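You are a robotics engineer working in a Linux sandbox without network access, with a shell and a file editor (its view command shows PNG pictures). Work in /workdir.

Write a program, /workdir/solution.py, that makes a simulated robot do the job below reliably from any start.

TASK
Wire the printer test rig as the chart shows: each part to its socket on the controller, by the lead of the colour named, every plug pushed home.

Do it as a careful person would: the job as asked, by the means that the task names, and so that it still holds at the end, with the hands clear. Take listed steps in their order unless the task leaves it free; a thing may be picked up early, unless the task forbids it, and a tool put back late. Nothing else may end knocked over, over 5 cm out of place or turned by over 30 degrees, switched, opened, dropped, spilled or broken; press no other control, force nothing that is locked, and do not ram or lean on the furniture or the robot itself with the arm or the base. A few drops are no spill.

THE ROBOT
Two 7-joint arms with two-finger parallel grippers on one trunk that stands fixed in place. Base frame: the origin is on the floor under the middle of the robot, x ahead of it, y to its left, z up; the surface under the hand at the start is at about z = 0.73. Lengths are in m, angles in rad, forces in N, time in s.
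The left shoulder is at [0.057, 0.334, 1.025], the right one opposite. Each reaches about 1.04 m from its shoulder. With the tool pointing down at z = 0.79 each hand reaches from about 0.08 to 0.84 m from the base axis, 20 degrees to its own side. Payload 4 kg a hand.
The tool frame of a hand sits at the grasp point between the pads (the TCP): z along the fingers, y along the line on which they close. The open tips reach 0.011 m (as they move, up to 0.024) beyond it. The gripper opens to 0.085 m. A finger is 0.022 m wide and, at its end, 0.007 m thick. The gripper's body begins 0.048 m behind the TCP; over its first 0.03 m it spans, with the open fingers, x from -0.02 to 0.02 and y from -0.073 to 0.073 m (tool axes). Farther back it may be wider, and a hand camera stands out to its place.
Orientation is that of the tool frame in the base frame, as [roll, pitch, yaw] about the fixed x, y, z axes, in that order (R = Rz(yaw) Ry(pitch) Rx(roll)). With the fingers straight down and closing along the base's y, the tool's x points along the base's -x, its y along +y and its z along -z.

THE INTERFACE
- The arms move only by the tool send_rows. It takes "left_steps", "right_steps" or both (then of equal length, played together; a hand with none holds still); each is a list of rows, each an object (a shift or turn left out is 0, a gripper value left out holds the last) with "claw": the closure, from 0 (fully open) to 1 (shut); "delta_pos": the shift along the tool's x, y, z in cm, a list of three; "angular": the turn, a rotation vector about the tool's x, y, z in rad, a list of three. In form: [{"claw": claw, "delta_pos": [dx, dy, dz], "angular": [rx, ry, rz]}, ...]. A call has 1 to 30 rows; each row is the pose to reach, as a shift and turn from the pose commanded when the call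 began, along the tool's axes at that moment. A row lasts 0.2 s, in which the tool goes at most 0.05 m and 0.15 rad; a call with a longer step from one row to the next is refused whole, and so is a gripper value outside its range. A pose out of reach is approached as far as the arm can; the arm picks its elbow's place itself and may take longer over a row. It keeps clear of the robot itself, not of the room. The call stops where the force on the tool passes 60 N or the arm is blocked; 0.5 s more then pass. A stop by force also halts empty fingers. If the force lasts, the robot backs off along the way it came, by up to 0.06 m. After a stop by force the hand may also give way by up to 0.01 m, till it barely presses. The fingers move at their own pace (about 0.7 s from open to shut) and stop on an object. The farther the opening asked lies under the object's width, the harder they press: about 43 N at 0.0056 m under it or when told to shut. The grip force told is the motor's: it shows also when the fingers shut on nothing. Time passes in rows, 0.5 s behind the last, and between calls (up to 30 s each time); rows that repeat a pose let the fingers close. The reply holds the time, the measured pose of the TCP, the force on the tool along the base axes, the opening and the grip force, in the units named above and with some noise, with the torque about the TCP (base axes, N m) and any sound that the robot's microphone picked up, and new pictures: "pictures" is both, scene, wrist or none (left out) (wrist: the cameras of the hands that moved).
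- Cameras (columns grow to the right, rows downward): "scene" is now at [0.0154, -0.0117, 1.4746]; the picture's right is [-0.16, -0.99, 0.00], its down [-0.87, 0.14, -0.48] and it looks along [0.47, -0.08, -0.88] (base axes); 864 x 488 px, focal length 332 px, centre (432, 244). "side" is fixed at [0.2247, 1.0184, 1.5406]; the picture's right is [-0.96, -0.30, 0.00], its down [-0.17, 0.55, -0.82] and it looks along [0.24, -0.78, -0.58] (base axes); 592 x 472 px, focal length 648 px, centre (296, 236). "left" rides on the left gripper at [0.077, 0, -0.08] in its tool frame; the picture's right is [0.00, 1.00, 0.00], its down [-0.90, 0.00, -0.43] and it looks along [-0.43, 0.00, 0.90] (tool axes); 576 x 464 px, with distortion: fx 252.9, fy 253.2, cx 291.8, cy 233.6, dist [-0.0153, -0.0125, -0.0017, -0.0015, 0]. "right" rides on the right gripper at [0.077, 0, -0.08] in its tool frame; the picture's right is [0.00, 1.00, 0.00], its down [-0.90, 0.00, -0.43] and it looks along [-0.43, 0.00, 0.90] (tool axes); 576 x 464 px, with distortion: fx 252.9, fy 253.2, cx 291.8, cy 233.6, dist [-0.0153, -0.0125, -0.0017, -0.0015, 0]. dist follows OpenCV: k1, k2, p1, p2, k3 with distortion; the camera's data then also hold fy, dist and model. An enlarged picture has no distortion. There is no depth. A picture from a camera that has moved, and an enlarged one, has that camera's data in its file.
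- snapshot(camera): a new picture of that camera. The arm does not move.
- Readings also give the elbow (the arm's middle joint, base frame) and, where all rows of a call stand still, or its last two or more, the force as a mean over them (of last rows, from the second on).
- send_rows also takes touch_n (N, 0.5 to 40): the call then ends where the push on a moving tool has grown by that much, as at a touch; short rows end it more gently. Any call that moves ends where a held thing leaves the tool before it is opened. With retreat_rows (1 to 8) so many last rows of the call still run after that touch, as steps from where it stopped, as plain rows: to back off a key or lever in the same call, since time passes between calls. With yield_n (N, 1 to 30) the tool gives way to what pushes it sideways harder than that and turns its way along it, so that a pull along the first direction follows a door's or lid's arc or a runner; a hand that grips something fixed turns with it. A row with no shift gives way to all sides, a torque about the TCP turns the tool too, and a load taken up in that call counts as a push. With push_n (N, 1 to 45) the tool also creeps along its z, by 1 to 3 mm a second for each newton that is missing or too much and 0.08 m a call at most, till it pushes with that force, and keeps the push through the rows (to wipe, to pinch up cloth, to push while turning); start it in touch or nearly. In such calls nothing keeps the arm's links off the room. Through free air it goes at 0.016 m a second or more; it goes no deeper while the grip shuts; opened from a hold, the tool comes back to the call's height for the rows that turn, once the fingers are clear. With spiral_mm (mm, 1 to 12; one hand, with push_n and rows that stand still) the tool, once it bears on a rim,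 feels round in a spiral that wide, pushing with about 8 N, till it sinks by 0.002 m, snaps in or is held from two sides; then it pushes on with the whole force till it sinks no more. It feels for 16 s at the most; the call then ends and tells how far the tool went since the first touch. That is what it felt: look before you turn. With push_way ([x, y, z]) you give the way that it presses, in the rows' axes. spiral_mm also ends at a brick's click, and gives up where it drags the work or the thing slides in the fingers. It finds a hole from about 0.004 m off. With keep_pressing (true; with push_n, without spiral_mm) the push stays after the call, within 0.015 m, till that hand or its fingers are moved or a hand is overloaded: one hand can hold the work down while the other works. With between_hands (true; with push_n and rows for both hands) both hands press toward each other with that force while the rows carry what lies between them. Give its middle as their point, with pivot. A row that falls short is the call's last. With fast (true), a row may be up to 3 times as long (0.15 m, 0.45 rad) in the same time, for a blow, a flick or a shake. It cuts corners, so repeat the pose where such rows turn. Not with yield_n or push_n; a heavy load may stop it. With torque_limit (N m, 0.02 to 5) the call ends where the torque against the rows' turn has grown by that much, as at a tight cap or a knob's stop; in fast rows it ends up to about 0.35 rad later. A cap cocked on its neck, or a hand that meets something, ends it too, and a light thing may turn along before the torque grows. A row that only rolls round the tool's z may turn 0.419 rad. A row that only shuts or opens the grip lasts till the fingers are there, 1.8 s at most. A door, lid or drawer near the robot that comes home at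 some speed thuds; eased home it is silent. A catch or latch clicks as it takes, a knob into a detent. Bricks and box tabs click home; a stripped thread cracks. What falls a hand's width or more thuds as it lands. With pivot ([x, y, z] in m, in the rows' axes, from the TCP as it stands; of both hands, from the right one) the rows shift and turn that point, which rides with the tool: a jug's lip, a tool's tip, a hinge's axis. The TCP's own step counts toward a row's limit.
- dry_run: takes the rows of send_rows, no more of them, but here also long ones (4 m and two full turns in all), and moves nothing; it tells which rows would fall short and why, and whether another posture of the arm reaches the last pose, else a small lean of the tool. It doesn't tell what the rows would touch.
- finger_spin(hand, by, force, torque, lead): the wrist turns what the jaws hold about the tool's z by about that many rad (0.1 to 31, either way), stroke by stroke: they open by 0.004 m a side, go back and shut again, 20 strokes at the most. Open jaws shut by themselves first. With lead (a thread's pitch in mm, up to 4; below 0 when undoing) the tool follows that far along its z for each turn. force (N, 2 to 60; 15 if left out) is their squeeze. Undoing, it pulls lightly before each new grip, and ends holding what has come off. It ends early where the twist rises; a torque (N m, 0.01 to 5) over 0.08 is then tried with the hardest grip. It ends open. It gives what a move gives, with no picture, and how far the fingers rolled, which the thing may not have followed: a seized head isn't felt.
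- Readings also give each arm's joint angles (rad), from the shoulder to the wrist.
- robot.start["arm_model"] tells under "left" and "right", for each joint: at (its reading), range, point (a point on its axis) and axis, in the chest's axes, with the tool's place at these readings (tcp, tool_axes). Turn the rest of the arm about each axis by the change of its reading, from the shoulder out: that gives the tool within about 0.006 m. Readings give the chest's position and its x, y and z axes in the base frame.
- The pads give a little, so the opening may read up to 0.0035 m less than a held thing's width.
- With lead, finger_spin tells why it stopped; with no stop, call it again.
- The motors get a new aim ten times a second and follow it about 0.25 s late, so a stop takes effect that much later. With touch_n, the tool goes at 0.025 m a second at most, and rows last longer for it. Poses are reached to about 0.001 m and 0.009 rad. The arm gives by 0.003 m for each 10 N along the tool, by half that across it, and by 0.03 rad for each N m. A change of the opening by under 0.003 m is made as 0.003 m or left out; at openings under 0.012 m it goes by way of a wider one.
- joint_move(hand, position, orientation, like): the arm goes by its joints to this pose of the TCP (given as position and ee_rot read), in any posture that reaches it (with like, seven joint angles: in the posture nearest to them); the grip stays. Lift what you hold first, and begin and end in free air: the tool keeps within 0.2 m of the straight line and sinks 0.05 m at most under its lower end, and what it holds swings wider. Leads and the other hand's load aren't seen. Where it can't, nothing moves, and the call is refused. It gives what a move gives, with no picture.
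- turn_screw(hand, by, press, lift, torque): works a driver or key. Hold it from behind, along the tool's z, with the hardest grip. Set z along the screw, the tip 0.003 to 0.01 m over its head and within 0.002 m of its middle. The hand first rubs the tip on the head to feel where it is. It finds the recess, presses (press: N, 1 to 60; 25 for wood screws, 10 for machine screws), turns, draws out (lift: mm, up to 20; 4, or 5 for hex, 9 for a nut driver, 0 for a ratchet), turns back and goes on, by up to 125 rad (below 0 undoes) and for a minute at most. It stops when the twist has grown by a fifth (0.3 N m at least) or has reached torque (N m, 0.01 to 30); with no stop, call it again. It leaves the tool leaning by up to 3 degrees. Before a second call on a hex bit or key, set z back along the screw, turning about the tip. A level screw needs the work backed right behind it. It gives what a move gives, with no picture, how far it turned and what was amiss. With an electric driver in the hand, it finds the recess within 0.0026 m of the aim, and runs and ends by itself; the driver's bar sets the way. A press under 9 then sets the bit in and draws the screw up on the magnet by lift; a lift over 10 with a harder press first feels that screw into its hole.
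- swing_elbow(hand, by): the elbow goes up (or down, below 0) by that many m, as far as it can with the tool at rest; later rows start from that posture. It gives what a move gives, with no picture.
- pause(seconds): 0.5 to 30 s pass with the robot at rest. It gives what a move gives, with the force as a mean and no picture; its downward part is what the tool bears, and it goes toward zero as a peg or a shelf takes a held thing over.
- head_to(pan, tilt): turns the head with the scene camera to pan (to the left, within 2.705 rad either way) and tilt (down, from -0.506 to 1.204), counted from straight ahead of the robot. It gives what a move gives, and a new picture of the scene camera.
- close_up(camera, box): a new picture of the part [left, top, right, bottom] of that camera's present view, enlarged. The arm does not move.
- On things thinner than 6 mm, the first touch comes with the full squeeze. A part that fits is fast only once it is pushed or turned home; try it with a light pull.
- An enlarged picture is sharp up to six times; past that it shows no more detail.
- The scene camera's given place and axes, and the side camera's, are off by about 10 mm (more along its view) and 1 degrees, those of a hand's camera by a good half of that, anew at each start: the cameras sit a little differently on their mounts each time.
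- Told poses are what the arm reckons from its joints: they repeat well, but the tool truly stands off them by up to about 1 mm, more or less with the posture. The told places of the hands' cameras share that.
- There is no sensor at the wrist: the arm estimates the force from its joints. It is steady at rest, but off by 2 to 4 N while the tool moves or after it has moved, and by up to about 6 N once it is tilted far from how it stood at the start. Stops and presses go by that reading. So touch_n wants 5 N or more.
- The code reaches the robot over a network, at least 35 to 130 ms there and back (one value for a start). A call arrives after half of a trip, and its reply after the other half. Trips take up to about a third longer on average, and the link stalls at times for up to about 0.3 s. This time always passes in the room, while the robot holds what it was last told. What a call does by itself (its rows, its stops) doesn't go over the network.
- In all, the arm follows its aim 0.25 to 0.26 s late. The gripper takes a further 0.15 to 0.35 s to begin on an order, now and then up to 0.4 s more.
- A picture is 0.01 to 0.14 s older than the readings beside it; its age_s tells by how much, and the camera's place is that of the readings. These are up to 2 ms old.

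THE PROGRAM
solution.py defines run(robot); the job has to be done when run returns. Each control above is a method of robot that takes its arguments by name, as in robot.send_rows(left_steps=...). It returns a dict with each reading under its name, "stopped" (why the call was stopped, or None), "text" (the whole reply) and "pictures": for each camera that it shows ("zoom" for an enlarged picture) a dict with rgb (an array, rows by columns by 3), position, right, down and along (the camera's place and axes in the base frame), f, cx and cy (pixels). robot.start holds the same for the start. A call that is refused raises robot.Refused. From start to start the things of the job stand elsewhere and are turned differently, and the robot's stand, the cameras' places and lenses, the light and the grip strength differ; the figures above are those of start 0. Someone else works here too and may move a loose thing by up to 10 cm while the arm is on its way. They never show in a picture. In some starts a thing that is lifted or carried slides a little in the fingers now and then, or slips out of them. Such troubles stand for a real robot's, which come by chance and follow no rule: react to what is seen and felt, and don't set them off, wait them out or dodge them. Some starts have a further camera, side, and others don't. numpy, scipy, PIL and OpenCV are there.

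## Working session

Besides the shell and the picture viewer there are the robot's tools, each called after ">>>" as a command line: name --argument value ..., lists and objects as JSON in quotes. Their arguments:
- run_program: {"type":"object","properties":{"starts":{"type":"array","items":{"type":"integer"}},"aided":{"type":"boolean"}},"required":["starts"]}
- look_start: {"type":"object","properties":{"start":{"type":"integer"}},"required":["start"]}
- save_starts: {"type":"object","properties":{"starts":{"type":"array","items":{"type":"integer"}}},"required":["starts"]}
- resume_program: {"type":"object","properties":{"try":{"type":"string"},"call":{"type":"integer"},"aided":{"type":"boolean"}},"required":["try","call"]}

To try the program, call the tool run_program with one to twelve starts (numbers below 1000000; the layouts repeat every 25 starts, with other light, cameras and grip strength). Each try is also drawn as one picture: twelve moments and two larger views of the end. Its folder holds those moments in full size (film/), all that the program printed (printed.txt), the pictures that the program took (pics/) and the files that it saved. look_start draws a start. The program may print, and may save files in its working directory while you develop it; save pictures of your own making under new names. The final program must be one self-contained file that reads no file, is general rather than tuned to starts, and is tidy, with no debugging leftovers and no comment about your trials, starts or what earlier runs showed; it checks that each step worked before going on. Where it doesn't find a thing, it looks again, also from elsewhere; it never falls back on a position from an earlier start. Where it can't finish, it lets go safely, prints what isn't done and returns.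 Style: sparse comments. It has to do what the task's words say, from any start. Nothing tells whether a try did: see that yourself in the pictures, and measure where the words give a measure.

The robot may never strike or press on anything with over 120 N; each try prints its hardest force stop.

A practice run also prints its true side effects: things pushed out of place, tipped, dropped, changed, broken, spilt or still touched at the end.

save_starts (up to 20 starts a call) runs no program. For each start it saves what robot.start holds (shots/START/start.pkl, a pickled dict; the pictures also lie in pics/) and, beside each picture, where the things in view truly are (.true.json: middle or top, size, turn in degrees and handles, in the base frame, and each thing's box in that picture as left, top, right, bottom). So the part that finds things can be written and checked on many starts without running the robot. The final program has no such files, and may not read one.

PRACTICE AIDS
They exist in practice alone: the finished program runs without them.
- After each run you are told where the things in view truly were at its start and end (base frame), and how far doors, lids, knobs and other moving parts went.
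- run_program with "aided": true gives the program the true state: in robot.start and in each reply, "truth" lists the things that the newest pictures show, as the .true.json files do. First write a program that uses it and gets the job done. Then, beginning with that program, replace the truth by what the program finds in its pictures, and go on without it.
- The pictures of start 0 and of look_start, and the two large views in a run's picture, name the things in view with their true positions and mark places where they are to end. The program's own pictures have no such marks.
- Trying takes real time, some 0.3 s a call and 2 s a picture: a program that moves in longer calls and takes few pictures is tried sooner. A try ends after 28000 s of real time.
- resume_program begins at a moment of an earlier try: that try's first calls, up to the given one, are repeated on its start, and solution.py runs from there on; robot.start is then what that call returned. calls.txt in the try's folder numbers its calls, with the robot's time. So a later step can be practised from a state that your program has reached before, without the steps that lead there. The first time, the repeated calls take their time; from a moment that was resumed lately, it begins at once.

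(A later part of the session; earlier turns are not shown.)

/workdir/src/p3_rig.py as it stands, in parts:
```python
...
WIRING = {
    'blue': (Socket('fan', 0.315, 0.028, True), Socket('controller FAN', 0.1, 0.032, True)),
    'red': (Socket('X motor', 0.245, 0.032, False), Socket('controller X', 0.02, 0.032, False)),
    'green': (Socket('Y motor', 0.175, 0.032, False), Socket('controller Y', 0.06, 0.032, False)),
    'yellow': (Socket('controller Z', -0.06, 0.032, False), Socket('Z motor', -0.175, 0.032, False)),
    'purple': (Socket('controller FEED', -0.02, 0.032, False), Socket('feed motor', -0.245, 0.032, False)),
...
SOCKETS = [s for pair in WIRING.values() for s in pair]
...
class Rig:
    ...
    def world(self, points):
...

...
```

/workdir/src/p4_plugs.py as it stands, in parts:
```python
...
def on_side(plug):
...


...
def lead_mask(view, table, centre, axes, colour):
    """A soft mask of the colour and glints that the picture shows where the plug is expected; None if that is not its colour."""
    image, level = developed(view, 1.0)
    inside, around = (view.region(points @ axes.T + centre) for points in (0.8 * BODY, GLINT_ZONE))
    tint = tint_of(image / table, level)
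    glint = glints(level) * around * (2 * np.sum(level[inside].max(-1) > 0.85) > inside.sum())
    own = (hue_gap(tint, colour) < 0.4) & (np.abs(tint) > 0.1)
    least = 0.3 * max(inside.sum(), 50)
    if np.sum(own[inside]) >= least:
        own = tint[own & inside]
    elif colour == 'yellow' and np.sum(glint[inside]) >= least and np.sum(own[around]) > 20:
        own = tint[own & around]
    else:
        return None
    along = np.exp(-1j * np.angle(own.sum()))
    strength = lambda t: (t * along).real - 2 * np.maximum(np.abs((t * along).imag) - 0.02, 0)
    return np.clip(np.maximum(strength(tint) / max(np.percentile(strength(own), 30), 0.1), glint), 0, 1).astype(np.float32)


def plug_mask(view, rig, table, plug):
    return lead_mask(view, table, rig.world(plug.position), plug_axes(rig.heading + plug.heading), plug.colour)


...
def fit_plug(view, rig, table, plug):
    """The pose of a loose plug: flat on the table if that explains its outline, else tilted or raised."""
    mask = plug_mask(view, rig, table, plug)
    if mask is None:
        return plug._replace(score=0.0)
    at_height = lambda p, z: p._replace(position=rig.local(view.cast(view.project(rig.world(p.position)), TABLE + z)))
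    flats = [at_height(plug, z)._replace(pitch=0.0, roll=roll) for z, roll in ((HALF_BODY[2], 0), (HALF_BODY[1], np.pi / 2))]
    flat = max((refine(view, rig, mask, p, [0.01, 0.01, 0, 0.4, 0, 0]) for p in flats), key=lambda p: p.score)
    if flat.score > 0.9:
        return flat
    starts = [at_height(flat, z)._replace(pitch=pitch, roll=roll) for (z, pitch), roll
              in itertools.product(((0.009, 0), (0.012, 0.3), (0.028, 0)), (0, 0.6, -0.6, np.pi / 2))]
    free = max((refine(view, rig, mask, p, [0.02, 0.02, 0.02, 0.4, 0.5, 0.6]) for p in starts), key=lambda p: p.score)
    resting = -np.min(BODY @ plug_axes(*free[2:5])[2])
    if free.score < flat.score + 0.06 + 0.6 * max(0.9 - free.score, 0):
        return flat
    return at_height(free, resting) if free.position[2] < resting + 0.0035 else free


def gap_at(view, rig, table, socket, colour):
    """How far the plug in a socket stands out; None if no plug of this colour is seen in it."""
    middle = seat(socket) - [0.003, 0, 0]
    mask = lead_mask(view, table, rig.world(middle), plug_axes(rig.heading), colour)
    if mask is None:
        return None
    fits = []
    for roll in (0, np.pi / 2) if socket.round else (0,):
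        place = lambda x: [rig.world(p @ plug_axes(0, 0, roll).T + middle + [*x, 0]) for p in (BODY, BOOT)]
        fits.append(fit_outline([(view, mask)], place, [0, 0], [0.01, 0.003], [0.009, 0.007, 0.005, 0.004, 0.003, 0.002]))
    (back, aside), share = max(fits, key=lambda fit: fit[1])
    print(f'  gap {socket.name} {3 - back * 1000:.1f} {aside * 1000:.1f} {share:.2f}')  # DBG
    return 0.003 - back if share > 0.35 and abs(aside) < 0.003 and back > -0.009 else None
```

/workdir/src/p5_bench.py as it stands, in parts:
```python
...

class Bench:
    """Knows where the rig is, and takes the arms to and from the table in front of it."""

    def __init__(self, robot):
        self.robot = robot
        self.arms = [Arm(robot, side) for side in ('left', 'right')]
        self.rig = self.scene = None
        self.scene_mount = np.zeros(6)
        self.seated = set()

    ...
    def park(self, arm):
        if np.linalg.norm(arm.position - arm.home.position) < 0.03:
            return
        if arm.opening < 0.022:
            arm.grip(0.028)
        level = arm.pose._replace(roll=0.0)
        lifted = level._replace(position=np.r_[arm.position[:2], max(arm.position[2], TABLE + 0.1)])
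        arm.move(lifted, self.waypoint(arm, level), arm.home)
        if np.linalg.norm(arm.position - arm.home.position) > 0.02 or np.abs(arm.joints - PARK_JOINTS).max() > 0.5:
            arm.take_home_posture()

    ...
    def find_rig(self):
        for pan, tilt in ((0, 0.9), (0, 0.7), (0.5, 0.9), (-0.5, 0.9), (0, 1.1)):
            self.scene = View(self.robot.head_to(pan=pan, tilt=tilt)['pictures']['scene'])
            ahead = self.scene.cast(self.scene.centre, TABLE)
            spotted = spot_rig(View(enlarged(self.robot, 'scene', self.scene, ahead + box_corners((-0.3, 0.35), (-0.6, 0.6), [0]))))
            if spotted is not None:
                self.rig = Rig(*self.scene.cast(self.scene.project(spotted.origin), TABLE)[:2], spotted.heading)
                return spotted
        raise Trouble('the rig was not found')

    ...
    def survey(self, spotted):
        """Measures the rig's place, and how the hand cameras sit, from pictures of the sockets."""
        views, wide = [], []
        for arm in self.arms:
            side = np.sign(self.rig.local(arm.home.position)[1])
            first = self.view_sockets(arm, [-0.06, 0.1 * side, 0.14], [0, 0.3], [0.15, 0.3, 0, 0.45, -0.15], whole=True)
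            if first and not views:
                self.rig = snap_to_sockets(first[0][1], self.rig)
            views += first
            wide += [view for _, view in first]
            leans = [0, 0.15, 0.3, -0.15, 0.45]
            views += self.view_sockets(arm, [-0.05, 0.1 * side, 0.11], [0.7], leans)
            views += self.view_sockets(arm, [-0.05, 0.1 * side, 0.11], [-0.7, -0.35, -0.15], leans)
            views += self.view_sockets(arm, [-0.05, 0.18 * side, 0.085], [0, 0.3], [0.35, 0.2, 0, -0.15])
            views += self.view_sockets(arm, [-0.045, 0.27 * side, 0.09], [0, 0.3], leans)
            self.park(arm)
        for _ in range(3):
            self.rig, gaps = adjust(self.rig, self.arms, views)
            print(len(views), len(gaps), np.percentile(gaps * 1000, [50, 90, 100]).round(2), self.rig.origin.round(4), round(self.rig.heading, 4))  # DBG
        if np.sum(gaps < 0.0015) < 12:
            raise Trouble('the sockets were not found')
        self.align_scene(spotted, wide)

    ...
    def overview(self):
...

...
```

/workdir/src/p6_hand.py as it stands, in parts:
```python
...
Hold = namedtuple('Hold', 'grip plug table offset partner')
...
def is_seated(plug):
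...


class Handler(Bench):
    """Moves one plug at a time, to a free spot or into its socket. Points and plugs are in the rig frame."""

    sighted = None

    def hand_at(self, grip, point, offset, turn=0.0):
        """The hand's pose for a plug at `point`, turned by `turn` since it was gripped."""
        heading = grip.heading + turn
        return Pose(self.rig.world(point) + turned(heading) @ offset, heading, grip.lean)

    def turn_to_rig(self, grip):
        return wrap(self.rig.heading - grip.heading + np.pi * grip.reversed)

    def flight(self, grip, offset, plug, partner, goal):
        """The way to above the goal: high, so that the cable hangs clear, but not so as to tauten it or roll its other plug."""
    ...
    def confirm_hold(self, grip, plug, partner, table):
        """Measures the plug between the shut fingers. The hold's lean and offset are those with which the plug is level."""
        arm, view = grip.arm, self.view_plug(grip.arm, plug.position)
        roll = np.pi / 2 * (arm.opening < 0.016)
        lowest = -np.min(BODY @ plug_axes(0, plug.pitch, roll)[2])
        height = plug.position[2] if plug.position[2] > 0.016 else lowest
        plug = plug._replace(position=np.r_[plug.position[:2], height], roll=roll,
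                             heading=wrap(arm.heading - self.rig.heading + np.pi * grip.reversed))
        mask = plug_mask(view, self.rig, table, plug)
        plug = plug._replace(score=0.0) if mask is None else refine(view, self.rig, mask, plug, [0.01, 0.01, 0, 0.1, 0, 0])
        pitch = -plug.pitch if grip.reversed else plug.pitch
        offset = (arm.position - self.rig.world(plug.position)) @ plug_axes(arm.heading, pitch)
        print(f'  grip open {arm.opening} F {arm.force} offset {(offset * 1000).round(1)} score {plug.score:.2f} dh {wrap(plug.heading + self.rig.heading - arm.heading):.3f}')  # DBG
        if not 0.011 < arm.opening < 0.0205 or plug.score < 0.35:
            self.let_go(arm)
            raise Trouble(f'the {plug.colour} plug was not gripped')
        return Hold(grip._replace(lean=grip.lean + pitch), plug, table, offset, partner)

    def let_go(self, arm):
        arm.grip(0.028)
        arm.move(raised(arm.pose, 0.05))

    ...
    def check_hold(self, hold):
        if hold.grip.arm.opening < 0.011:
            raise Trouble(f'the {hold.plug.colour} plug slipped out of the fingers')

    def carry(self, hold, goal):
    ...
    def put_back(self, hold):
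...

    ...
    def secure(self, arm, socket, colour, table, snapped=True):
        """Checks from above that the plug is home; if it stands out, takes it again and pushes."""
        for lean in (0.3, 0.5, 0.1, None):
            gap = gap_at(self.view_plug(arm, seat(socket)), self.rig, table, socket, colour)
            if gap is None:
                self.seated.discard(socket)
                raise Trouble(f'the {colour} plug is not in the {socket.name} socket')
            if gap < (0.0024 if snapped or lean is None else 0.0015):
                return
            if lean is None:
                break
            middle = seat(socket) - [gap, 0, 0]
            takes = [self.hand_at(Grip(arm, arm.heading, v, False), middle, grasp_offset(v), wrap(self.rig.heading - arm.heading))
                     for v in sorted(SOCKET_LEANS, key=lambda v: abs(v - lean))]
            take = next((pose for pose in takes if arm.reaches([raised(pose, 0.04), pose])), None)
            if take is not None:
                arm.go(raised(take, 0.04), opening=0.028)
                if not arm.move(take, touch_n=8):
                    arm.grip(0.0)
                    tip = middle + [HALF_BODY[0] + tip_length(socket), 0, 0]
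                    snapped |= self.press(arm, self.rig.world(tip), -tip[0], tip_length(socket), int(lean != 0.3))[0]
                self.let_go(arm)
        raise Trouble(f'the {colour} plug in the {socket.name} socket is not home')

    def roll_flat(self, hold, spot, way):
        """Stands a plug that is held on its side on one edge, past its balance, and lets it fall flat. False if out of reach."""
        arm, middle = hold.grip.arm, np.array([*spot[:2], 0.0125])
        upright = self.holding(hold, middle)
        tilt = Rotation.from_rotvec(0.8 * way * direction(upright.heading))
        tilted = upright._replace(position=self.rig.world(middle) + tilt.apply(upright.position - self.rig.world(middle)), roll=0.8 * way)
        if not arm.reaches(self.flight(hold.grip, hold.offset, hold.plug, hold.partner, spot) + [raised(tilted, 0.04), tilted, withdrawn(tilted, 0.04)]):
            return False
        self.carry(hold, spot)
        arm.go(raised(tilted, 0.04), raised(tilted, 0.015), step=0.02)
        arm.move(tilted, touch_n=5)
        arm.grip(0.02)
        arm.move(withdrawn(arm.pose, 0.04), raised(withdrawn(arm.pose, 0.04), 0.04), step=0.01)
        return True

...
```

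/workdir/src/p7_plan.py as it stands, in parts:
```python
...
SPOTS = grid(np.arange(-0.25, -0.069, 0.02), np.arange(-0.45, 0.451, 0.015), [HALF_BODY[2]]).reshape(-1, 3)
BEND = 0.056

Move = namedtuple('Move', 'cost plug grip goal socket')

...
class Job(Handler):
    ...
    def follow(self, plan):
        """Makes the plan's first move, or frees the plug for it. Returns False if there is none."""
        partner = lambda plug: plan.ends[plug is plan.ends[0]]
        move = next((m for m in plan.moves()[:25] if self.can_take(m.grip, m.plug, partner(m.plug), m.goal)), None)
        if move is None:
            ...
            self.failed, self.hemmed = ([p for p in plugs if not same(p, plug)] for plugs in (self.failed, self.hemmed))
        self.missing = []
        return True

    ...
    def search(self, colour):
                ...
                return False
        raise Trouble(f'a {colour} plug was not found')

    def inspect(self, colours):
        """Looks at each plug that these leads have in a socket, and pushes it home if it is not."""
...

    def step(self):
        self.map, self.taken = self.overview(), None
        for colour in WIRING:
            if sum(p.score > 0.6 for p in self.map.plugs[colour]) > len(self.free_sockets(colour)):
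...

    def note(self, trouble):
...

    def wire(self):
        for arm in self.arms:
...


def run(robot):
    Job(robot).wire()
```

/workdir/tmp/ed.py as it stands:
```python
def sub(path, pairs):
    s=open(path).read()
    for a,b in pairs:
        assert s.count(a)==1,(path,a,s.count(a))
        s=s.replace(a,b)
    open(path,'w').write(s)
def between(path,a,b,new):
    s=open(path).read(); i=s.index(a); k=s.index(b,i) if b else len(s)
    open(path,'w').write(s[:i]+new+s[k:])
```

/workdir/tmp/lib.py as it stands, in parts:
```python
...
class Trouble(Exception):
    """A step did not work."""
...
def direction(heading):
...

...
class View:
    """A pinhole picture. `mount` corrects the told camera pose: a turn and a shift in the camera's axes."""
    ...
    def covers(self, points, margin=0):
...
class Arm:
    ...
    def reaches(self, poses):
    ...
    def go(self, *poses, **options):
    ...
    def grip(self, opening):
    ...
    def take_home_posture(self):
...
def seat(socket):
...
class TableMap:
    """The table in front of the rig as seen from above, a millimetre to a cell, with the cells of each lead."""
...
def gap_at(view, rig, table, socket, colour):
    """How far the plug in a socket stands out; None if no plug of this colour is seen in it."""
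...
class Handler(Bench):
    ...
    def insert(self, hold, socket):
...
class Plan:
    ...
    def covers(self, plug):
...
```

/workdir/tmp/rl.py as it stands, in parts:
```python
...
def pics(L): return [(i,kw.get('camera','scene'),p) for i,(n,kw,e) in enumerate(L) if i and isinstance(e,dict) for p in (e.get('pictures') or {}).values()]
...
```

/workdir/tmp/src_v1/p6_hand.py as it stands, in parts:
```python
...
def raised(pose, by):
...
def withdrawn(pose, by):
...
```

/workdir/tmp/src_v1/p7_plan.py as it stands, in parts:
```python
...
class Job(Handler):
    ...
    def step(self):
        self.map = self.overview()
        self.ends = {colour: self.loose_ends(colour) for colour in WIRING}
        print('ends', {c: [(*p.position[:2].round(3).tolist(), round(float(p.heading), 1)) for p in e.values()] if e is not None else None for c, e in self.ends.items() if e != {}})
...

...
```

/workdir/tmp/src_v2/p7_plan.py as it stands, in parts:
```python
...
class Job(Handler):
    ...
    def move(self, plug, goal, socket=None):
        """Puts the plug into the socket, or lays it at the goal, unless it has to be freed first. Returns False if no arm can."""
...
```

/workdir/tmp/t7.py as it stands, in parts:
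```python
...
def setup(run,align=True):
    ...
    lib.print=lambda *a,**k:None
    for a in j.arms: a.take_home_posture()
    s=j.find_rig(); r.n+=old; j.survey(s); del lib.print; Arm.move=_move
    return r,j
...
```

View /workdir/tmp/a.png

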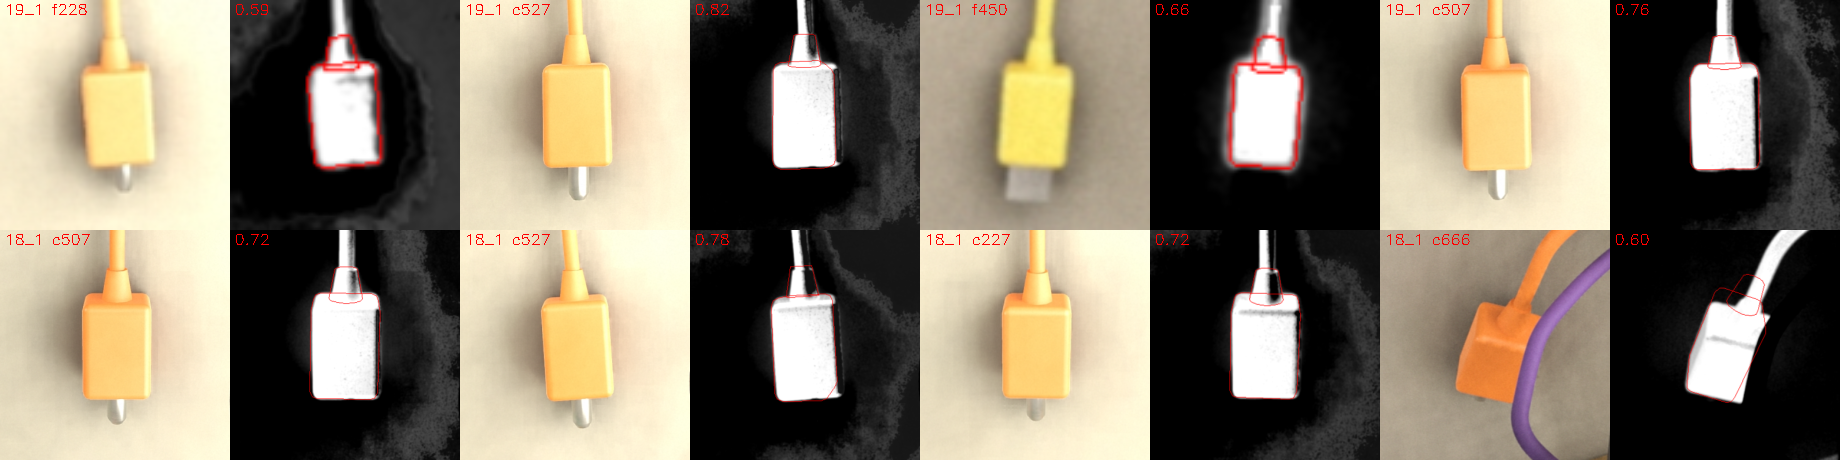

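```bash
cd /workdir && cat > tmp/x.py <<'E'
import sys; sys.path.insert(0,'/workdir/tmp')
from ed import *
p='/workdir/src/p4_plugs.py'
between(p,"    if np.sum(own[inside]) >= least:","def plug_mask(",'''    if np.sum(own[inside]) < least and not (colour == 'yellow' and np.sum(glint[inside]) >= least and np.sum(own[around]) > 20):
        return None
    own &= inside if np.sum(own[inside]) >= least else around
    tint *= np.exp(-1j * np.angle(tint[own].sum()))
    strength = tint.real - 2 * np.maximum(np.abs(tint.imag) - 0.02, 0) * np.clip((0.96 - level[..., 1]) / 0.06, 0, 1)
    return np.clip(np.maximum(strength / max(np.percentile(strength[own], 30), 0.1), glint), 0, 1).astype(np.float32)


''')
sub(p,[("0.06 + 0.6 * max","0.06 + 0.3 * max")])
E
python tmp/x.py; bash tmp/build.sh; python tmp/ev.py roygbp 20_{32,54,55} 19_1 19_3 19_4 18_1 17_1 19_10 17_9 18_2 18_6 17_8| cut -c1-600
```

```text
20_32 y47 79/83(z26 p0.7 r1.6)>92(z13 p0.1 r-0.0)/92 | y53 77/79>89(z13 p0.1 r-0.0)/92 | o59 78/76>79/90 | o66 73/71>80/90
20_54 y47 74/82(z26 p0.6 r1.6)>84/94 | y53 79/83(z28 p0.7 r1.6)>84/94 | o60 85(z14 p-0.0 r-0.1)/94(z8 p0.1 r-0.0)>74/90
20_55 y55 0/0>91(z17 p-0.0 r0.0)/93(z7 p0.0 r0.0)
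19_1 y450 81(z14 p0.2 r-0.0)/89>67/91 | o487 80/86>87/92 | o507 79(z14 p0.0 r1.8)/90>83/93 | o606 87(z16 p-0.1 r0.0)/95(z8 p0.1 r0.0)>81/95(z8 p0.1 r-0.0)
19_3 y335 71(z14 p0.6 r1.6)/80(z9 p0.2 r-0.0)>90(z7 p0.0 r-0.0)/90 | y399 76(z11 p-0.1 r1.4)/71>87/90 | o557 89(z13 p-0.0 r0.0)/93(z7 p-0.0 r0.0)>89(z12 p-0.0 r0.0)/92(z7 p-0.0 r0.0) | Gy391 0.2/0.54>0.4/0.83 | Gy428 -0.6/0.58>-0.2/0.84 | Go547 -0.3/0.61>-0.1/0.64 | Go668 0.2/0.69>0.3/0.73 | Gy676 -0.1/0.48>0.4/0.83
19_4 y139 67/79(z25 p0.7 r1.6)>92(z12 p0.1 r-0.0)/91 | y272 73/79(z9 p0.2 r0.0)>92(z13 p0.1 r0.0)/90 | o340 68/85>78/90 | o380 67/83(z24 p0.6 r1.6)>72/89 | o401 72/73>77/90 | o435 73(z19 p-0.1 r0.0)/74(z8 p-0.1 r0.0)>72(z19 p-0.1 r0.0)/79
18_1 y412 82(z10 p-0.2 r0.1)/83(z10 p-0.2 r0.1)>91(z9 p0.1 r-0.1)/93 | y470 84(z17 p-0.0 r0.1)/94(z11 p-0.0 r0.0)>85(z17 p-0.0 r0.0)/94(z8 p0.1 r-0.0) | o645 77(z18 p0.2 r-0.1)/86(z10 p0.3 r0.0)>77(z18 p0.2 r-0.1)/86(z10 p0.3 r0.0) | o666 74(z14 p0.5 r1.6)/72(z14 p0.6 r1.6)>75(z14 p0.5 r1.6)/72(z14 p0.6 r1.6) | o687 75(z19 p-0.3 r1.5)/86>75(z19 p-0.3 r1.5)/86 | Gy499 0.5/0.69>0.5/0.73
17_1 o46 78(z11 p-0.1 r1.8)/92>85/92 | y424 74/90>91(z9 p0.1 r0.1)/89 | y457 90(z17 p-0.1 r0.1)/95(z8 p0.1 r0.0)>89(z16 p-0.1 r0.1)/95(z8 p0.1 r-0.0) | o529 75/91>87/93 | o566 79/93>83/93 | o609 73(z14 p-0.1 r0.2)/82>74(z14 p-0.1 r0.2)/82 | o625 75(z13 p-0.1 r0.2)/83>75(z13 p-0.1 r0.2)/82
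19_10 g207 52/82>52/82 | g219 55/82>55/82 | o255 93(z15 p0.0 r2.1)/95(z11 p0.0 r2.1)>93(z15 p0.0 r2.1)/95(z11 p0.0 r2.1) | o518 90(z8 p0.0 r-0.1)/95(z8 p0.0 r-0.1)>90(z9 p0.2 r-0.1)/95(z8 p0.0 r-0.1)
17_9 o617 91(z15 p-0.1 r1.5)/92(z9 p0.0 r1.6)>91(z15 p-0.1 r1.5)/92(z9 p0.0 r1.6)
18_2 
18_6 
17_8 
```

```bash
cd /workdir && python tmp/ev2.py 19_10:f207,c207,f219,c255 && cat > tmp/t29.py <<'E'
import sys; sys.path.insert(0,'/workdir/tmp')
from t7 import *
for run in sys.argv[1:]:
    r,j=setup(run); out=[]; n=0
    for i,c,p in pics(r.L):
        if c=='scene' or i>40: continue
        v=View(p,j.arms[c=='right'].mount); table=TableMap([v],j.rig,(-0.12,0),(-0.4,0.4)).usual
        for col in ('orange','yellow'):
            for s in WIRING[col]:
                if v.covers(j.rig.world(seat(s)),40):
                    log=[]; lib.print=lambda *a:log.append(a[0]); g=gap_at(v,j.rig,table,s,col); n+=1
                    if log: out.append((log[0][6:],g is not None))
    print(run,n,out)
E
python tmp/t29.py 19_3 19_4 20_55 19_1 18_6 20_32 20_58 17_8
```

```text
19_10 f207 [153. 155. 152.] [104 168 112]
19_10 c207 [153. 155. 152.] [115 186 126]
19_10 f219 [163. 165. 162.] [113 180 122]
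19_10 c255 [145. 144. 140.] [234 149  84]
19_3 17 [('controller HEAT 9.5 -0.4 0.06', False), ('heater 10.1 0.2 0.14', False), ('controller Z 6.2 0.4 0.05', False), ('Z motor 8.5 0.1 0.04', False), ('controller HEAT 1.4 -0.3 0.10', False), ('controller Z 0.8 0.8 0.20', False), ('Z motor 9.6 -0.4 0.20', False), ('controller HEAT 2.2 0.2 0.10', False), ('controller Z 1.6 -1.6 0.19', False), ('Z motor 5.5 0.2 0.06', False), ('Z motor 3.1 1.8 0.15', False), ('Z motor 7.2 0.3 0.07', False), ('controller HEAT 9.0 -0.3 0.07', False), ('controller Z 6.7 0.4 0.07', False), ('Z motor 7.5 0.4 0.14', False)]
19_4 15 [('controller HEAT 8.3 -1.1 0.07', False), ('controller Z 6.0 0.2 0.08', False), ('controller HEAT 5.2 0.4 0.07', False), ('heater 6.1 -4.4 0.15', False), ('controller Z 4.2 -0.2 0.08', False), ('Z motor 12.3 -0.3 0.15', False), ('controller HEAT 1.8 0.0 0.07', False), ('controller Z 1.3 0.0 0.17', False), ('Z motor 7.3 -1.2 0.11', False), ('controller HEAT 1.2 -0.7 0.08', False), ('controller Z 0.7 0.8 0.21', False), ('controller HEAT 2.1 -0.2 0.01', False), ('Z motor -6.5 0.0 0.09', False), ('Z motor 5.3 -1.1 0.09', False)]
20_55 16 [('controller HEAT 8.8 0.5 0.13', False), ('controller Z 7.1 -0.5 0.08', False), ('controller HEAT 6.5 -0.3 0.07', False), ('heater 6.6 0.7 0.11', False), ('controller Z 5.6 0.7 0.08', False), ('Z motor 13.6 0.0 0.21', False), ('controller HEAT 1.8 -0.0 0.11', False), ('controller Z 0.8 -0.1 0.15', False), ('Z motor 1.7 -0.2 0.14', False), ('controller HEAT 2.1 0.2 0.09', False), ('controller Z 1.8 0.5 0.21', False), ('Z motor 10.4 0.8 0.27', False), ('Z motor 3.5 2.2 0.19', False), ('Z motor 7.7 0.9 0.07', False)]
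19_1 15 [('controller HEAT 3.2 -0.0 0.07', False), ('heater 7.0 -0.8 0.16', False), ('controller Z 3.2 0.0 0.11', False), ('Z motor 11.0 -0.2 0.17', False), ('controller HEAT 1.9 -0.3 0.09', False), ('controller Z 1.4 0.9 0.19', False), ('controller HEAT 1.9 0.7 0.08', False), ('controller Z 1.3 -0.9 0.17', False), ('Z motor 7.7 0.0 0.10', False), ('controller HEAT 11.2 0.7 0.07', False), ('Z motor 3.0 0.0 0.00', False), ('Z motor 6.6 1.3 0.08', False), ('controller HEAT 5.5 0.3 0.14', False), ('controller Z 6.4 1.0 0.17', False)]
18_6 15 [('controller HEAT 7.3 -1.6 0.08', False), ('controller Z 4.0 0.1 0.10', False), ('controller HEAT 4.7 0.2 0.06', False), ('heater 8.2 -0.6 0.14', False), ('controller Z 3.6 0.9 0.09', False), ('Z motor 3.6 -0.3 0.07', False), ('controller HEAT 1.1 0.8 0.06', False), ('controller Z 0.6 -0.2 0.19', False), ('Z motor 7.4 -0.4 0.09', False), ('controller HEAT 1.2 -0.7 0.08', False), ('controller Z 0.9 0.7 0.22', False), ('controller HEAT 3.0 0.0 0.00', False), ('Z motor -6.2 -0.0 0.09', False), ('Z motor 9.3 -0.9 0.09', False)]
20_32 15 [('controller HEAT 8.0 -2.0 0.09', False), ('controller Z 6.1 0.1 0.07', False), ('controller HEAT 6.0 0.2 0.08', False), ('controller Z 4.8 0.9 0.07', False), ('Z motor 5.7 0.1 0.08', False), ('controller HEAT 1.8 0.0 0.10', False), ('controller Z 1.0 -1.7 0.18', False), ('Z motor 7.5 -0.5 0.08', False), ('controller HEAT 1.5 -0.3 0.08', False), ('controller Z 1.0 0.6 0.20', False), ('Z motor -5.5 0.7 0.10', False), ('Z motor 4.5 0.5 0.10', False)]
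20_58 14 [('controller HEAT 7.9 -3.3 0.16', False), ('controller Z 3.0 0.4 0.06', False), ('controller HEAT 4.8 0.2 0.08', False), ('heater 7.8 0.5 0.15', False), ('controller Z 4.2 0.5 0.14', False), ('Z motor 12.5 0.1 0.14', False), ('controller HEAT 1.6 0.7 0.06', False), ('controller Z 1.2 1.4 0.19', False), ('Z motor 8.3 0.3 0.11', False), ('controller HEAT 4.6 0.1 0.07', False), ('controller Z 1.4 0.7 0.17', False), ('Z motor 10.1 -0.5 0.15', False), ('Z motor -6.0 0.2 0.11', False)]
17_8 16 [('controller HEAT 7.5 -0.5 0.11', False), ('controller Z 3.8 0.3 0.12', False), ('controller HEAT 5.9 -0.3 0.07', False), ('heater 9.0 -0.5 0.15', False), ('controller Z 4.7 0.7 0.08', False), ('Z motor 13.0 0.3 0.16', False), ('controller HEAT 3.3 0.5 0.07', False), ('controller Z 0.8 -0.4 0.19', False), ('Z motor 7.6 -0.0 0.09', False), ('controller HEAT 1.7 -0.4 0.09', False), ('controller Z 0.9 1.1 0.20', False), ('Z motor 10.6 -0.3 0.18', False), ('Z motor -4.7 1.1 0.10', False), ('Z motor 5.7 -0.1 0.09', False)]
```

View /workdir/tmp/a.png

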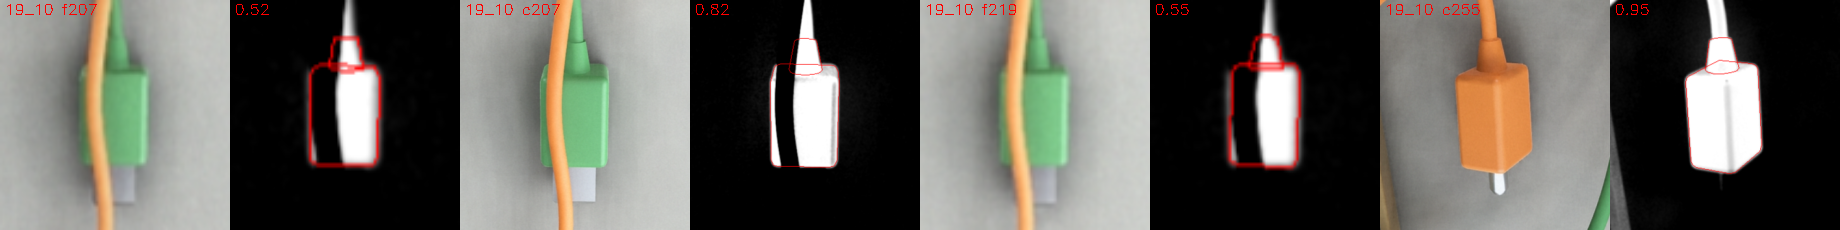

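```bash
cd /workdir && cat > tmp/x.py <<'E'
import sys; sys.path.insert(0,'/workdir/tmp')
from ed import *
sub('/workdir/src/p4_plugs.py',[("share > 0.35 and abs(aside)","share > 0.38 and abs(aside)")])
p='/workdir/src/p5_bench.py'
sub(p,[("        self.scene_mount = np.zeros(6)\n","        self.scene_mount = None\n        self.gazes = itertools.cycle(GAZES)\n"),
("class Bench:","GAZES = ((0, 0.9), (0, 0.7), (0, 1.1), (0.4, 0.9), (-0.4, 0.9))\n\n\nclass Bench:"),
("""        for pan, tilt in ((0, 0.9), (0, 0.7), (0.5, 0.9), (-0.5, 0.9), (0, 1.1)):
""","""        for arm in self.arms:
            arm.take_home_posture()
        for pan, tilt in itertools.islice(self.gazes, len(GAZES)):
"""),
("""        for arm in self.arms:
            side = np""","""        for arm in self.arms:
            arm.mount = np.zeros(6)
            side = np""")])
p='/workdir/src/p6_hand.py'
sub(p,[("    sighted = None\n\n","""    def __init__(self, robot):
        super().__init__(robot)
        self.sighted = self.held = None
        self.proud = set()

"""),
("        return Hold(grip._replace(lean=grip.lean + pitch), plug, table, offset, partner)\n","        self.held = Hold(grip._replace(lean=grip.lean + pitch), plug, table, offset, partner)\n        return self.held\n"),
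("    def let_go(self, arm):\n","    def let_go(self, arm):\n        self.held = None\n"),
("        if hold.grip.arm.opening < 0.011:\n","        if hold.grip.arm.opening < 0.011:\n            self.let_go(hold.grip.arm)\n"),
("""            if gap < (0.0024 if snapped or lean is None else 0.0015):
                return
""","""            if gap < (0.0024 if snapped or lean is None else 0.0015):
                self.proud.discard(socket)
                return
            self.proud.add(socket)
"""),
("        arm.grip(0.02)\n","        arm.grip(0.02)\n        self.held = None\n"),
])
p='/workdir/src/p7_plan.py'
sub(p,[("        raise Trouble(f'a {colour} plug was not found')","        self.missing = []\n        raise Trouble(f'a {colour} plug was not found')"),
("BEND = 0.056\n","BEND = 0.056\nMOST_STEPS, MOST_SETBACKS = 80, 24\n"),
("        self.map, self.taken = self.overview(), None\n","        self.map = self.overview()\n")])
between(p,"    def wire(self):","def run(robot)",'''    def clear_hands(self):
        """Sets down what is held and parks the arms."""
        try:
            if self.held:
                self.put_back(self.held)
            for arm in self.arms:
                self.park(arm)
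        except (Trouble, self.robot.Refused) as trouble:
            print(f'The hands could not be cleared: {trouble}')

    def wire(self):
        setbacks = 0
        for _ in range(MOST_STEPS):
            self.taken = None
            try:
                if self.scene_mount is None:
                    self.survey(self.find_rig())
                elif len(self.seated) < len(SOCKETS):
                    self.step()
                else:
                    self.inspect(WIRING)
                    break
            except Exception as trouble:
                print(f'Setback: {trouble}')
                print('TROUBLE', trouble, 'call', self.robot.n, '' if isinstance(trouble, Trouble) else _tb.format_exc())  # DBG
                self.note(trouble)
                self.clear_hands()
                setbacks += 1
                if setbacks == MOST_SETBACKS:
                    break
        self.clear_hands()
        self.overview()  # DBG
        self.report()
        print('seated', len(self.seated), 'proud', len(self.proud), 'setbacks', setbacks, 'steps', _)  # DBG

    def report(self):
        undone = [(c, s) for c, pair in WIRING.items() for s in pair if s not in self.seated - self.proud]
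        for colour, socket in undone:
            print(f'Not done: the {colour} lead is not {"home " * (socket in self.seated)}in the {socket.name} socket.')
        if not undone:
            print('All six leads are wired and every plug is home.')


''')
sub('/workdir/src/p5_bench.py',[("        level = arm.pose._replace(roll=0.0)\n","        if self.rig is None:\n            return arm.take_home_posture()\n        level = arm.pose._replace(roll=0.0)\n")])
sub('/workdir/tmp/t7.py',[("    for a in j.arms: a.take_home_posture()\n","")])
E
python tmp/x.py; cat > tmp/e3.py <<'E'


class Exp(Job):
    ncarry = nline = 0
    rolled = False

    def carry(self, hold, goal):
        self.ncarry += 1
        arm = hold.grip.arm
        if not self.rolled and self.ncarry >= 3 and not WIRING[hold.plug.colour][0].round and not is_seated(hold.partner) and not on_side(hold.plug):
            middle = np.array([*hold.plug.position[:2], 0.021])
            upright = self.hand_at(hold.grip, middle, hold.offset)
            for way in (1, -1):
                tilt = Rotation.from_rotvec(1.08 * way * direction(upright.heading))
                tilted = upright._replace(position=self.rig.world(middle) + tilt.apply(upright.position - self.rig.world(middle)), roll=1.08 * way)
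                if arm.reaches([raised(upright, 0.03), raised(tilted, 0.03), tilted, withdrawn(tilted, 0.04)]):
                    self.rolled = True
                    print('INJECT roll', way, hold.plug.colour, 'call', self.robot.n)
                    arm.go(raised(upright, 0.03), raised(tilted, 0.03), step=0.02)
                    arm.move(tilted, touch_n=6)
                    arm.grip(0.026); self.held = None
                    arm.move(withdrawn(arm.pose, 0.04), raised(withdrawn(arm.pose, 0.04), 0.04), step=0.01)
                    return self.fake()
        if self.ncarry in (7, 16):
            arm.move(*self.flight(hold.grip, hold.offset, hold.plug, hold.partner, goal)[:4 + (self.ncarry == 7)], touch_n=10)
            print('INJECT drop in flight', hold.plug.colour, 'call', self.robot.n)
            self.let_go(arm); self.fake()
        super().carry(hold, goal)

    def fake(self):
        raise Trouble('injected')

    def line_up(self, hold, socket):
        self.nline += 1
        out = super().line_up(hold, socket)
        if self.nline in (1, 5, 10):
            print('INJECT drop at socket', socket.name, 'call', self.robot.n)
            self.let_go(hold.grip.arm); self.fake()
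        return out


def run(robot):
    Exp(robot).wire()
E
bash tmp/build.sh tmp/e3.py; python -c "import sys; sys.path.insert(0,'tmp'); import solution"; python tmp/t26.py 20_55
```

```text
20_55 scene 19 [ 0.005  0.006 -0.002  0.006  0.002  0.006] 0.5
       1.9/ 3.7  1.4/ 3.8 {'o': [96, 96], 'y': [90, 89]}
```

>>> run_program --starts '[82,55,11,27]'

```text
start 82: the program ran to its end; ended at 1078 s after 702 calls; force stops 0; side effects: none; picture: runs/021_start82/film.png
truly, at the start (base frame, m): blue test lead middle [0.498, -0.139, 0.733]; blue lead plug middle [0.599, -0.112, 0.737], turned -96.0 degrees; blue lead plug middle [0.591, -0.188, 0.737], turned -96.0 degrees; red test lead middle [0.512, -0.006, 0.733]; red lead plug middle [0.614, 0.028, 0.737], turned -93.0 degrees; red lead plug middle [0.61, -0.048, 0.737], turned -93.0 degrees; green test lead middle [0.425, 0.284, 0.733]; green lead plug middle [0.532, 0.287, 0.737], turned -109.0 degrees; green lead plug middle [0.507, 0.215, 0.737], turned -109.0 degrees; yellow test lead middle [0.469, -0.425, 0.733]; yellow lead plug middle [0.574, -0.409, 0.737], turned -102.0 degrees; yellow lead plug middle [0.558, -0.483, 0.737], turned -102.0 degrees; purple test lead middle [0.505, -0.259, 0.733]; purple lead plug middle [0.607, -0.29, 0.737], turned -128.0 degrees; purple lead plug middle [0.561, -0.35, 0.737], turned -128.0 degrees; orange test lead middle [0.421, 0.066, 0.733]
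truly, at the end (base frame, m): blue test lead middle [0.599, 0.134, 0.751]; blue lead plug middle [0.677, 0.02, 0.762], turned -91.0 degrees; blue lead plug middle [0.677, 0.235, 0.758], turned 91.0 degrees; red test lead middle [0.599, 0.053, 0.745]; red lead plug middle [0.679, 0.164, 0.762], turned -89.0 degrees; red lead plug middle [0.679, -0.06, 0.762], turned -90.0 degrees; green test lead middle [0.593, 0.034, 0.751]; green lead plug middle [0.679, -0.021, 0.762], turned -90.0 degrees; green lead plug middle [0.679, 0.094, 0.762], turned -90.0 degrees; yellow test lead middle [0.597, -0.198, 0.748]; yellow lead plug middle [0.679, -0.255, 0.762], turned -90.0 degrees; yellow lead plug middle [0.679, -0.14, 0.762], turned -90.0 degrees; purple test lead middle [0.6, -0.213, 0.744]; purple lead plug middle [0.679, -0.1, 0.762], turned -90.0 degrees; purple lead plug middle [0.679, -0.325, 0.762], turned -90.0 degrees; orange test lead middle [0.601, -0.288, 0.755]
seated 12 proud 0 setbacks 6 steps 22

start 55: the program ran to its end; ended at 1543 s after 1015 calls; force stops 0; side effects: none; picture: runs/021_start55/film.png
truly, at the start (base frame, m): blue test lead middle [0.52, -0.145, 0.733]; blue lead plug middle [0.609, -0.09, 0.737], turned -79.0 degrees; blue lead plug middle [0.623, -0.165, 0.737], turned -79.0 degrees; red test lead middle [0.523, -0.001, 0.734]; red lead plug middle [0.633, 0.012, 0.737], turned -101.0 degrees; red lead plug middle [0.61, -0.049, 0.737], turned -94.0 degrees; green test lead middle [0.514, 0.333, 0.733]; green lead plug middle [0.621, 0.336, 0.737], turned -109.0 degrees; green lead plug middle [0.596, 0.264, 0.737], turned -109.0 degrees; yellow test lead middle [0.518, -0.46, 0.733]; yellow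 lead plug middle [0.585, -0.376, 0.737], turned -60.0 degrees; yellow lead plug middle [0.623, -0.442, 0.737], turned -60.0 degrees; purple test lead middle [0.45, -0.182, 0.734]; purple lead plug middle [0.548, -0.139, 0.737], turned -87.0 degrees; purple lead plug middle [0.551, -0.215, 0.737], turned -88.0 degrees; orange test lead middle [0.499, 0.083, 0.733]
truly, at the end (base frame, m): blue test lead middle [0.603, 0.127, 0.754]; blue lead plug middle [0.678, 0.02, 0.762], turned -91.0 degrees; blue lead plug middle [0.677, 0.235, 0.757], turned -90.0 degrees; red test lead middle [0.598, 0.05, 0.745]; red lead plug middle [0.679, 0.164, 0.762], turned -89.0 degrees; red lead plug middle [0.679, -0.06, 0.762], turned -92.0 degrees; green test lead middle [0.594, 0.034, 0.75]; green lead plug middle [0.679, -0.02, 0.762], turned -90.0 degrees; green lead plug middle [0.679, 0.094, 0.762], turned -90.0 degrees; yellow test lead middle [0.596, -0.199, 0.747]; yellow lead plug middle [0.679, -0.255, 0.762], turned -91.0 degrees; yellow lead plug middle [0.679, -0.14, 0.761], turned -90.0 degrees; purple test lead middle [0.599, -0.213, 0.744]; purple lead plug middle [0.679, -0.1, 0.762], turned -89.0 degrees; purple lead plug middle [0.679, -0.325, 0.762], turned -91.0 degrees; orange test lead middle [0.601, -0.288, 0.755]
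seated 12 proud 0 setbacks 9 steps 29

start 11: the program ran to its end; ended at 1485 s after 982 calls; force stops 0; side effects: none; picture: runs/021_start11/film.png
truly, at the start (base frame, m): blue test lead middle [0.502, -0.123, 0.733]; blue lead plug middle [0.606, -0.113, 0.737], turned -106.0 degrees; blue lead plug middle [0.586, -0.186, 0.737], turned -106.0 degrees; red test lead middle [0.511, -0.001, 0.733]; red lead plug middle [0.611, 0.038, 0.737], turned -89.0 degrees; red lead plug middle [0.611, -0.038, 0.737], turned -89.0 degrees; green test lead middle [0.484, 0.273, 0.733]; green lead plug middle [0.587, 0.3, 0.737], turned -96.0 degrees; green lead plug middle [0.58, 0.225, 0.737], turned -96.0 degrees; yellow test lead middle [0.482, -0.427, 0.733]; yellow lead plug middle [0.571, -0.368, 0.737], turned -77.0 degrees; yellow lead plug middle [0.588, -0.442, 0.737], turned -77.0 degrees; purple test lead middle [0.474, -0.274, 0.733]; purple lead plug middle [0.57, -0.228, 0.737], turned -85.0 degrees; purple lead plug middle [0.577, -0.304, 0.737], turned -85.0 degrees; orange test lead middle [0.476, 0.157, 0.733]
truly, at the end (base frame, m): blue test lead middle [0.601, 0.127, 0.754]; blue lead plug middle [0.678, 0.02, 0.762], turned -91.0 degrees; blue lead plug middle [0.678, 0.235, 0.758], turned -90.0 degrees; red test lead middle [0.598, 0.06, 0.746]; red lead plug middle [0.679, 0.164, 0.762], turned -88.0 degrees; red lead plug middle [0.678, -0.06, 0.762], turned -91.0 degrees; green test lead middle [0.595, 0.032, 0.749]; green lead plug middle [0.679, -0.02, 0.762], turned -91.0 degrees; green lead plug middle [0.679, 0.095, 0.762], turned -89.0 degrees; yellow test lead middle [0.597, -0.198, 0.748]; yellow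 lead plug middle [0.679, -0.255, 0.762], turned -90.0 degrees; yellow lead plug middle [0.679, -0.14, 0.762], turned -90.0 degrees; purple test lead middle [0.6, -0.213, 0.744]; purple lead plug middle [0.679, -0.1, 0.762], turned -90.0 degrees; purple lead plug middle [0.679, -0.325, 0.762], turned -90.0 degrees; orange test lead middle [0.601, -0.288, 0.755]
seated 12 proud 0 setbacks 10 steps 29

start 27: the program ran to its end; ended at 1312 s after 823 calls; force stops 0; side effects: none; picture: runs/021_start27/film.png
truly, at the start (base frame, m): blue test lead middle [0.778, 0.159, 0.733]; blue lead plug middle [0.691, 0.1, 0.737], turned 103.0 degrees; blue lead plug middle [0.674, 0.174, 0.737], turned 103.0 degrees; red test lead middle [0.776, 0.008, 0.733]; red lead plug middle [0.673, -0.02, 0.737], turned 85.0 degrees; red lead plug middle [0.68, 0.055, 0.737], turned 85.0 degrees; green test lead middle [0.792, -0.27, 0.733]; green lead plug middle [0.694, -0.321, 0.737], turned 99.0 degrees; green lead plug middle [0.691, -0.233, 0.737], turned 91.0 degrees; yellow test lead middle [0.803, 0.41, 0.733]; yellow lead plug middle [0.704, 0.371, 0.737], turned 91.0 degrees; yellow lead plug middle [0.703, 0.447, 0.737], turned 91.0 degrees; purple test lead middle [0.758, 0.291, 0.733]; purple lead plug middle [0.657, 0.258, 0.737], turned 87.0 degrees; purple lead plug middle [0.66, 0.334, 0.737], turned 88.0 degrees; orange test lead middle [0.752, -0.152, 0.733]
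truly, at the end (base frame, m): blue test lead middle [0.648, -0.128, 0.756]; blue lead plug middle [0.572, -0.02, 0.762], turned 89.0 degrees; blue lead plug middle [0.572, -0.235, 0.758], turned 90.0 degrees; red test lead middle [0.651, -0.053, 0.745]; red lead plug middle [0.571, -0.165, 0.762], turned 91.0 degrees; red lead plug middle [0.571, 0.06, 0.762], turned 89.0 degrees; green test lead middle [0.655, -0.035, 0.745]; green lead plug middle [0.571, 0.02, 0.762], turned 89.0 degrees; green lead plug middle [0.571, -0.094, 0.762], turned 92.0 degrees; yellow test lead middle [0.653, 0.198, 0.747]; yellow lead plug middle [0.571, 0.255, 0.762], turned 89.0 degrees; yellow lead plug middle [0.571, 0.14, 0.762], turned 90.0 degrees; purple test lead middle [0.651, 0.213, 0.745]; purple lead plug middle [0.571, 0.1, 0.762], turned 91.0 degrees; purple lead plug middle [0.571, 0.325, 0.762], turned 89.0 degrees; orange test lead middle [0.648, 0.287, 0.757]
seated 12 proud 0 setbacks 7 steps 27
```

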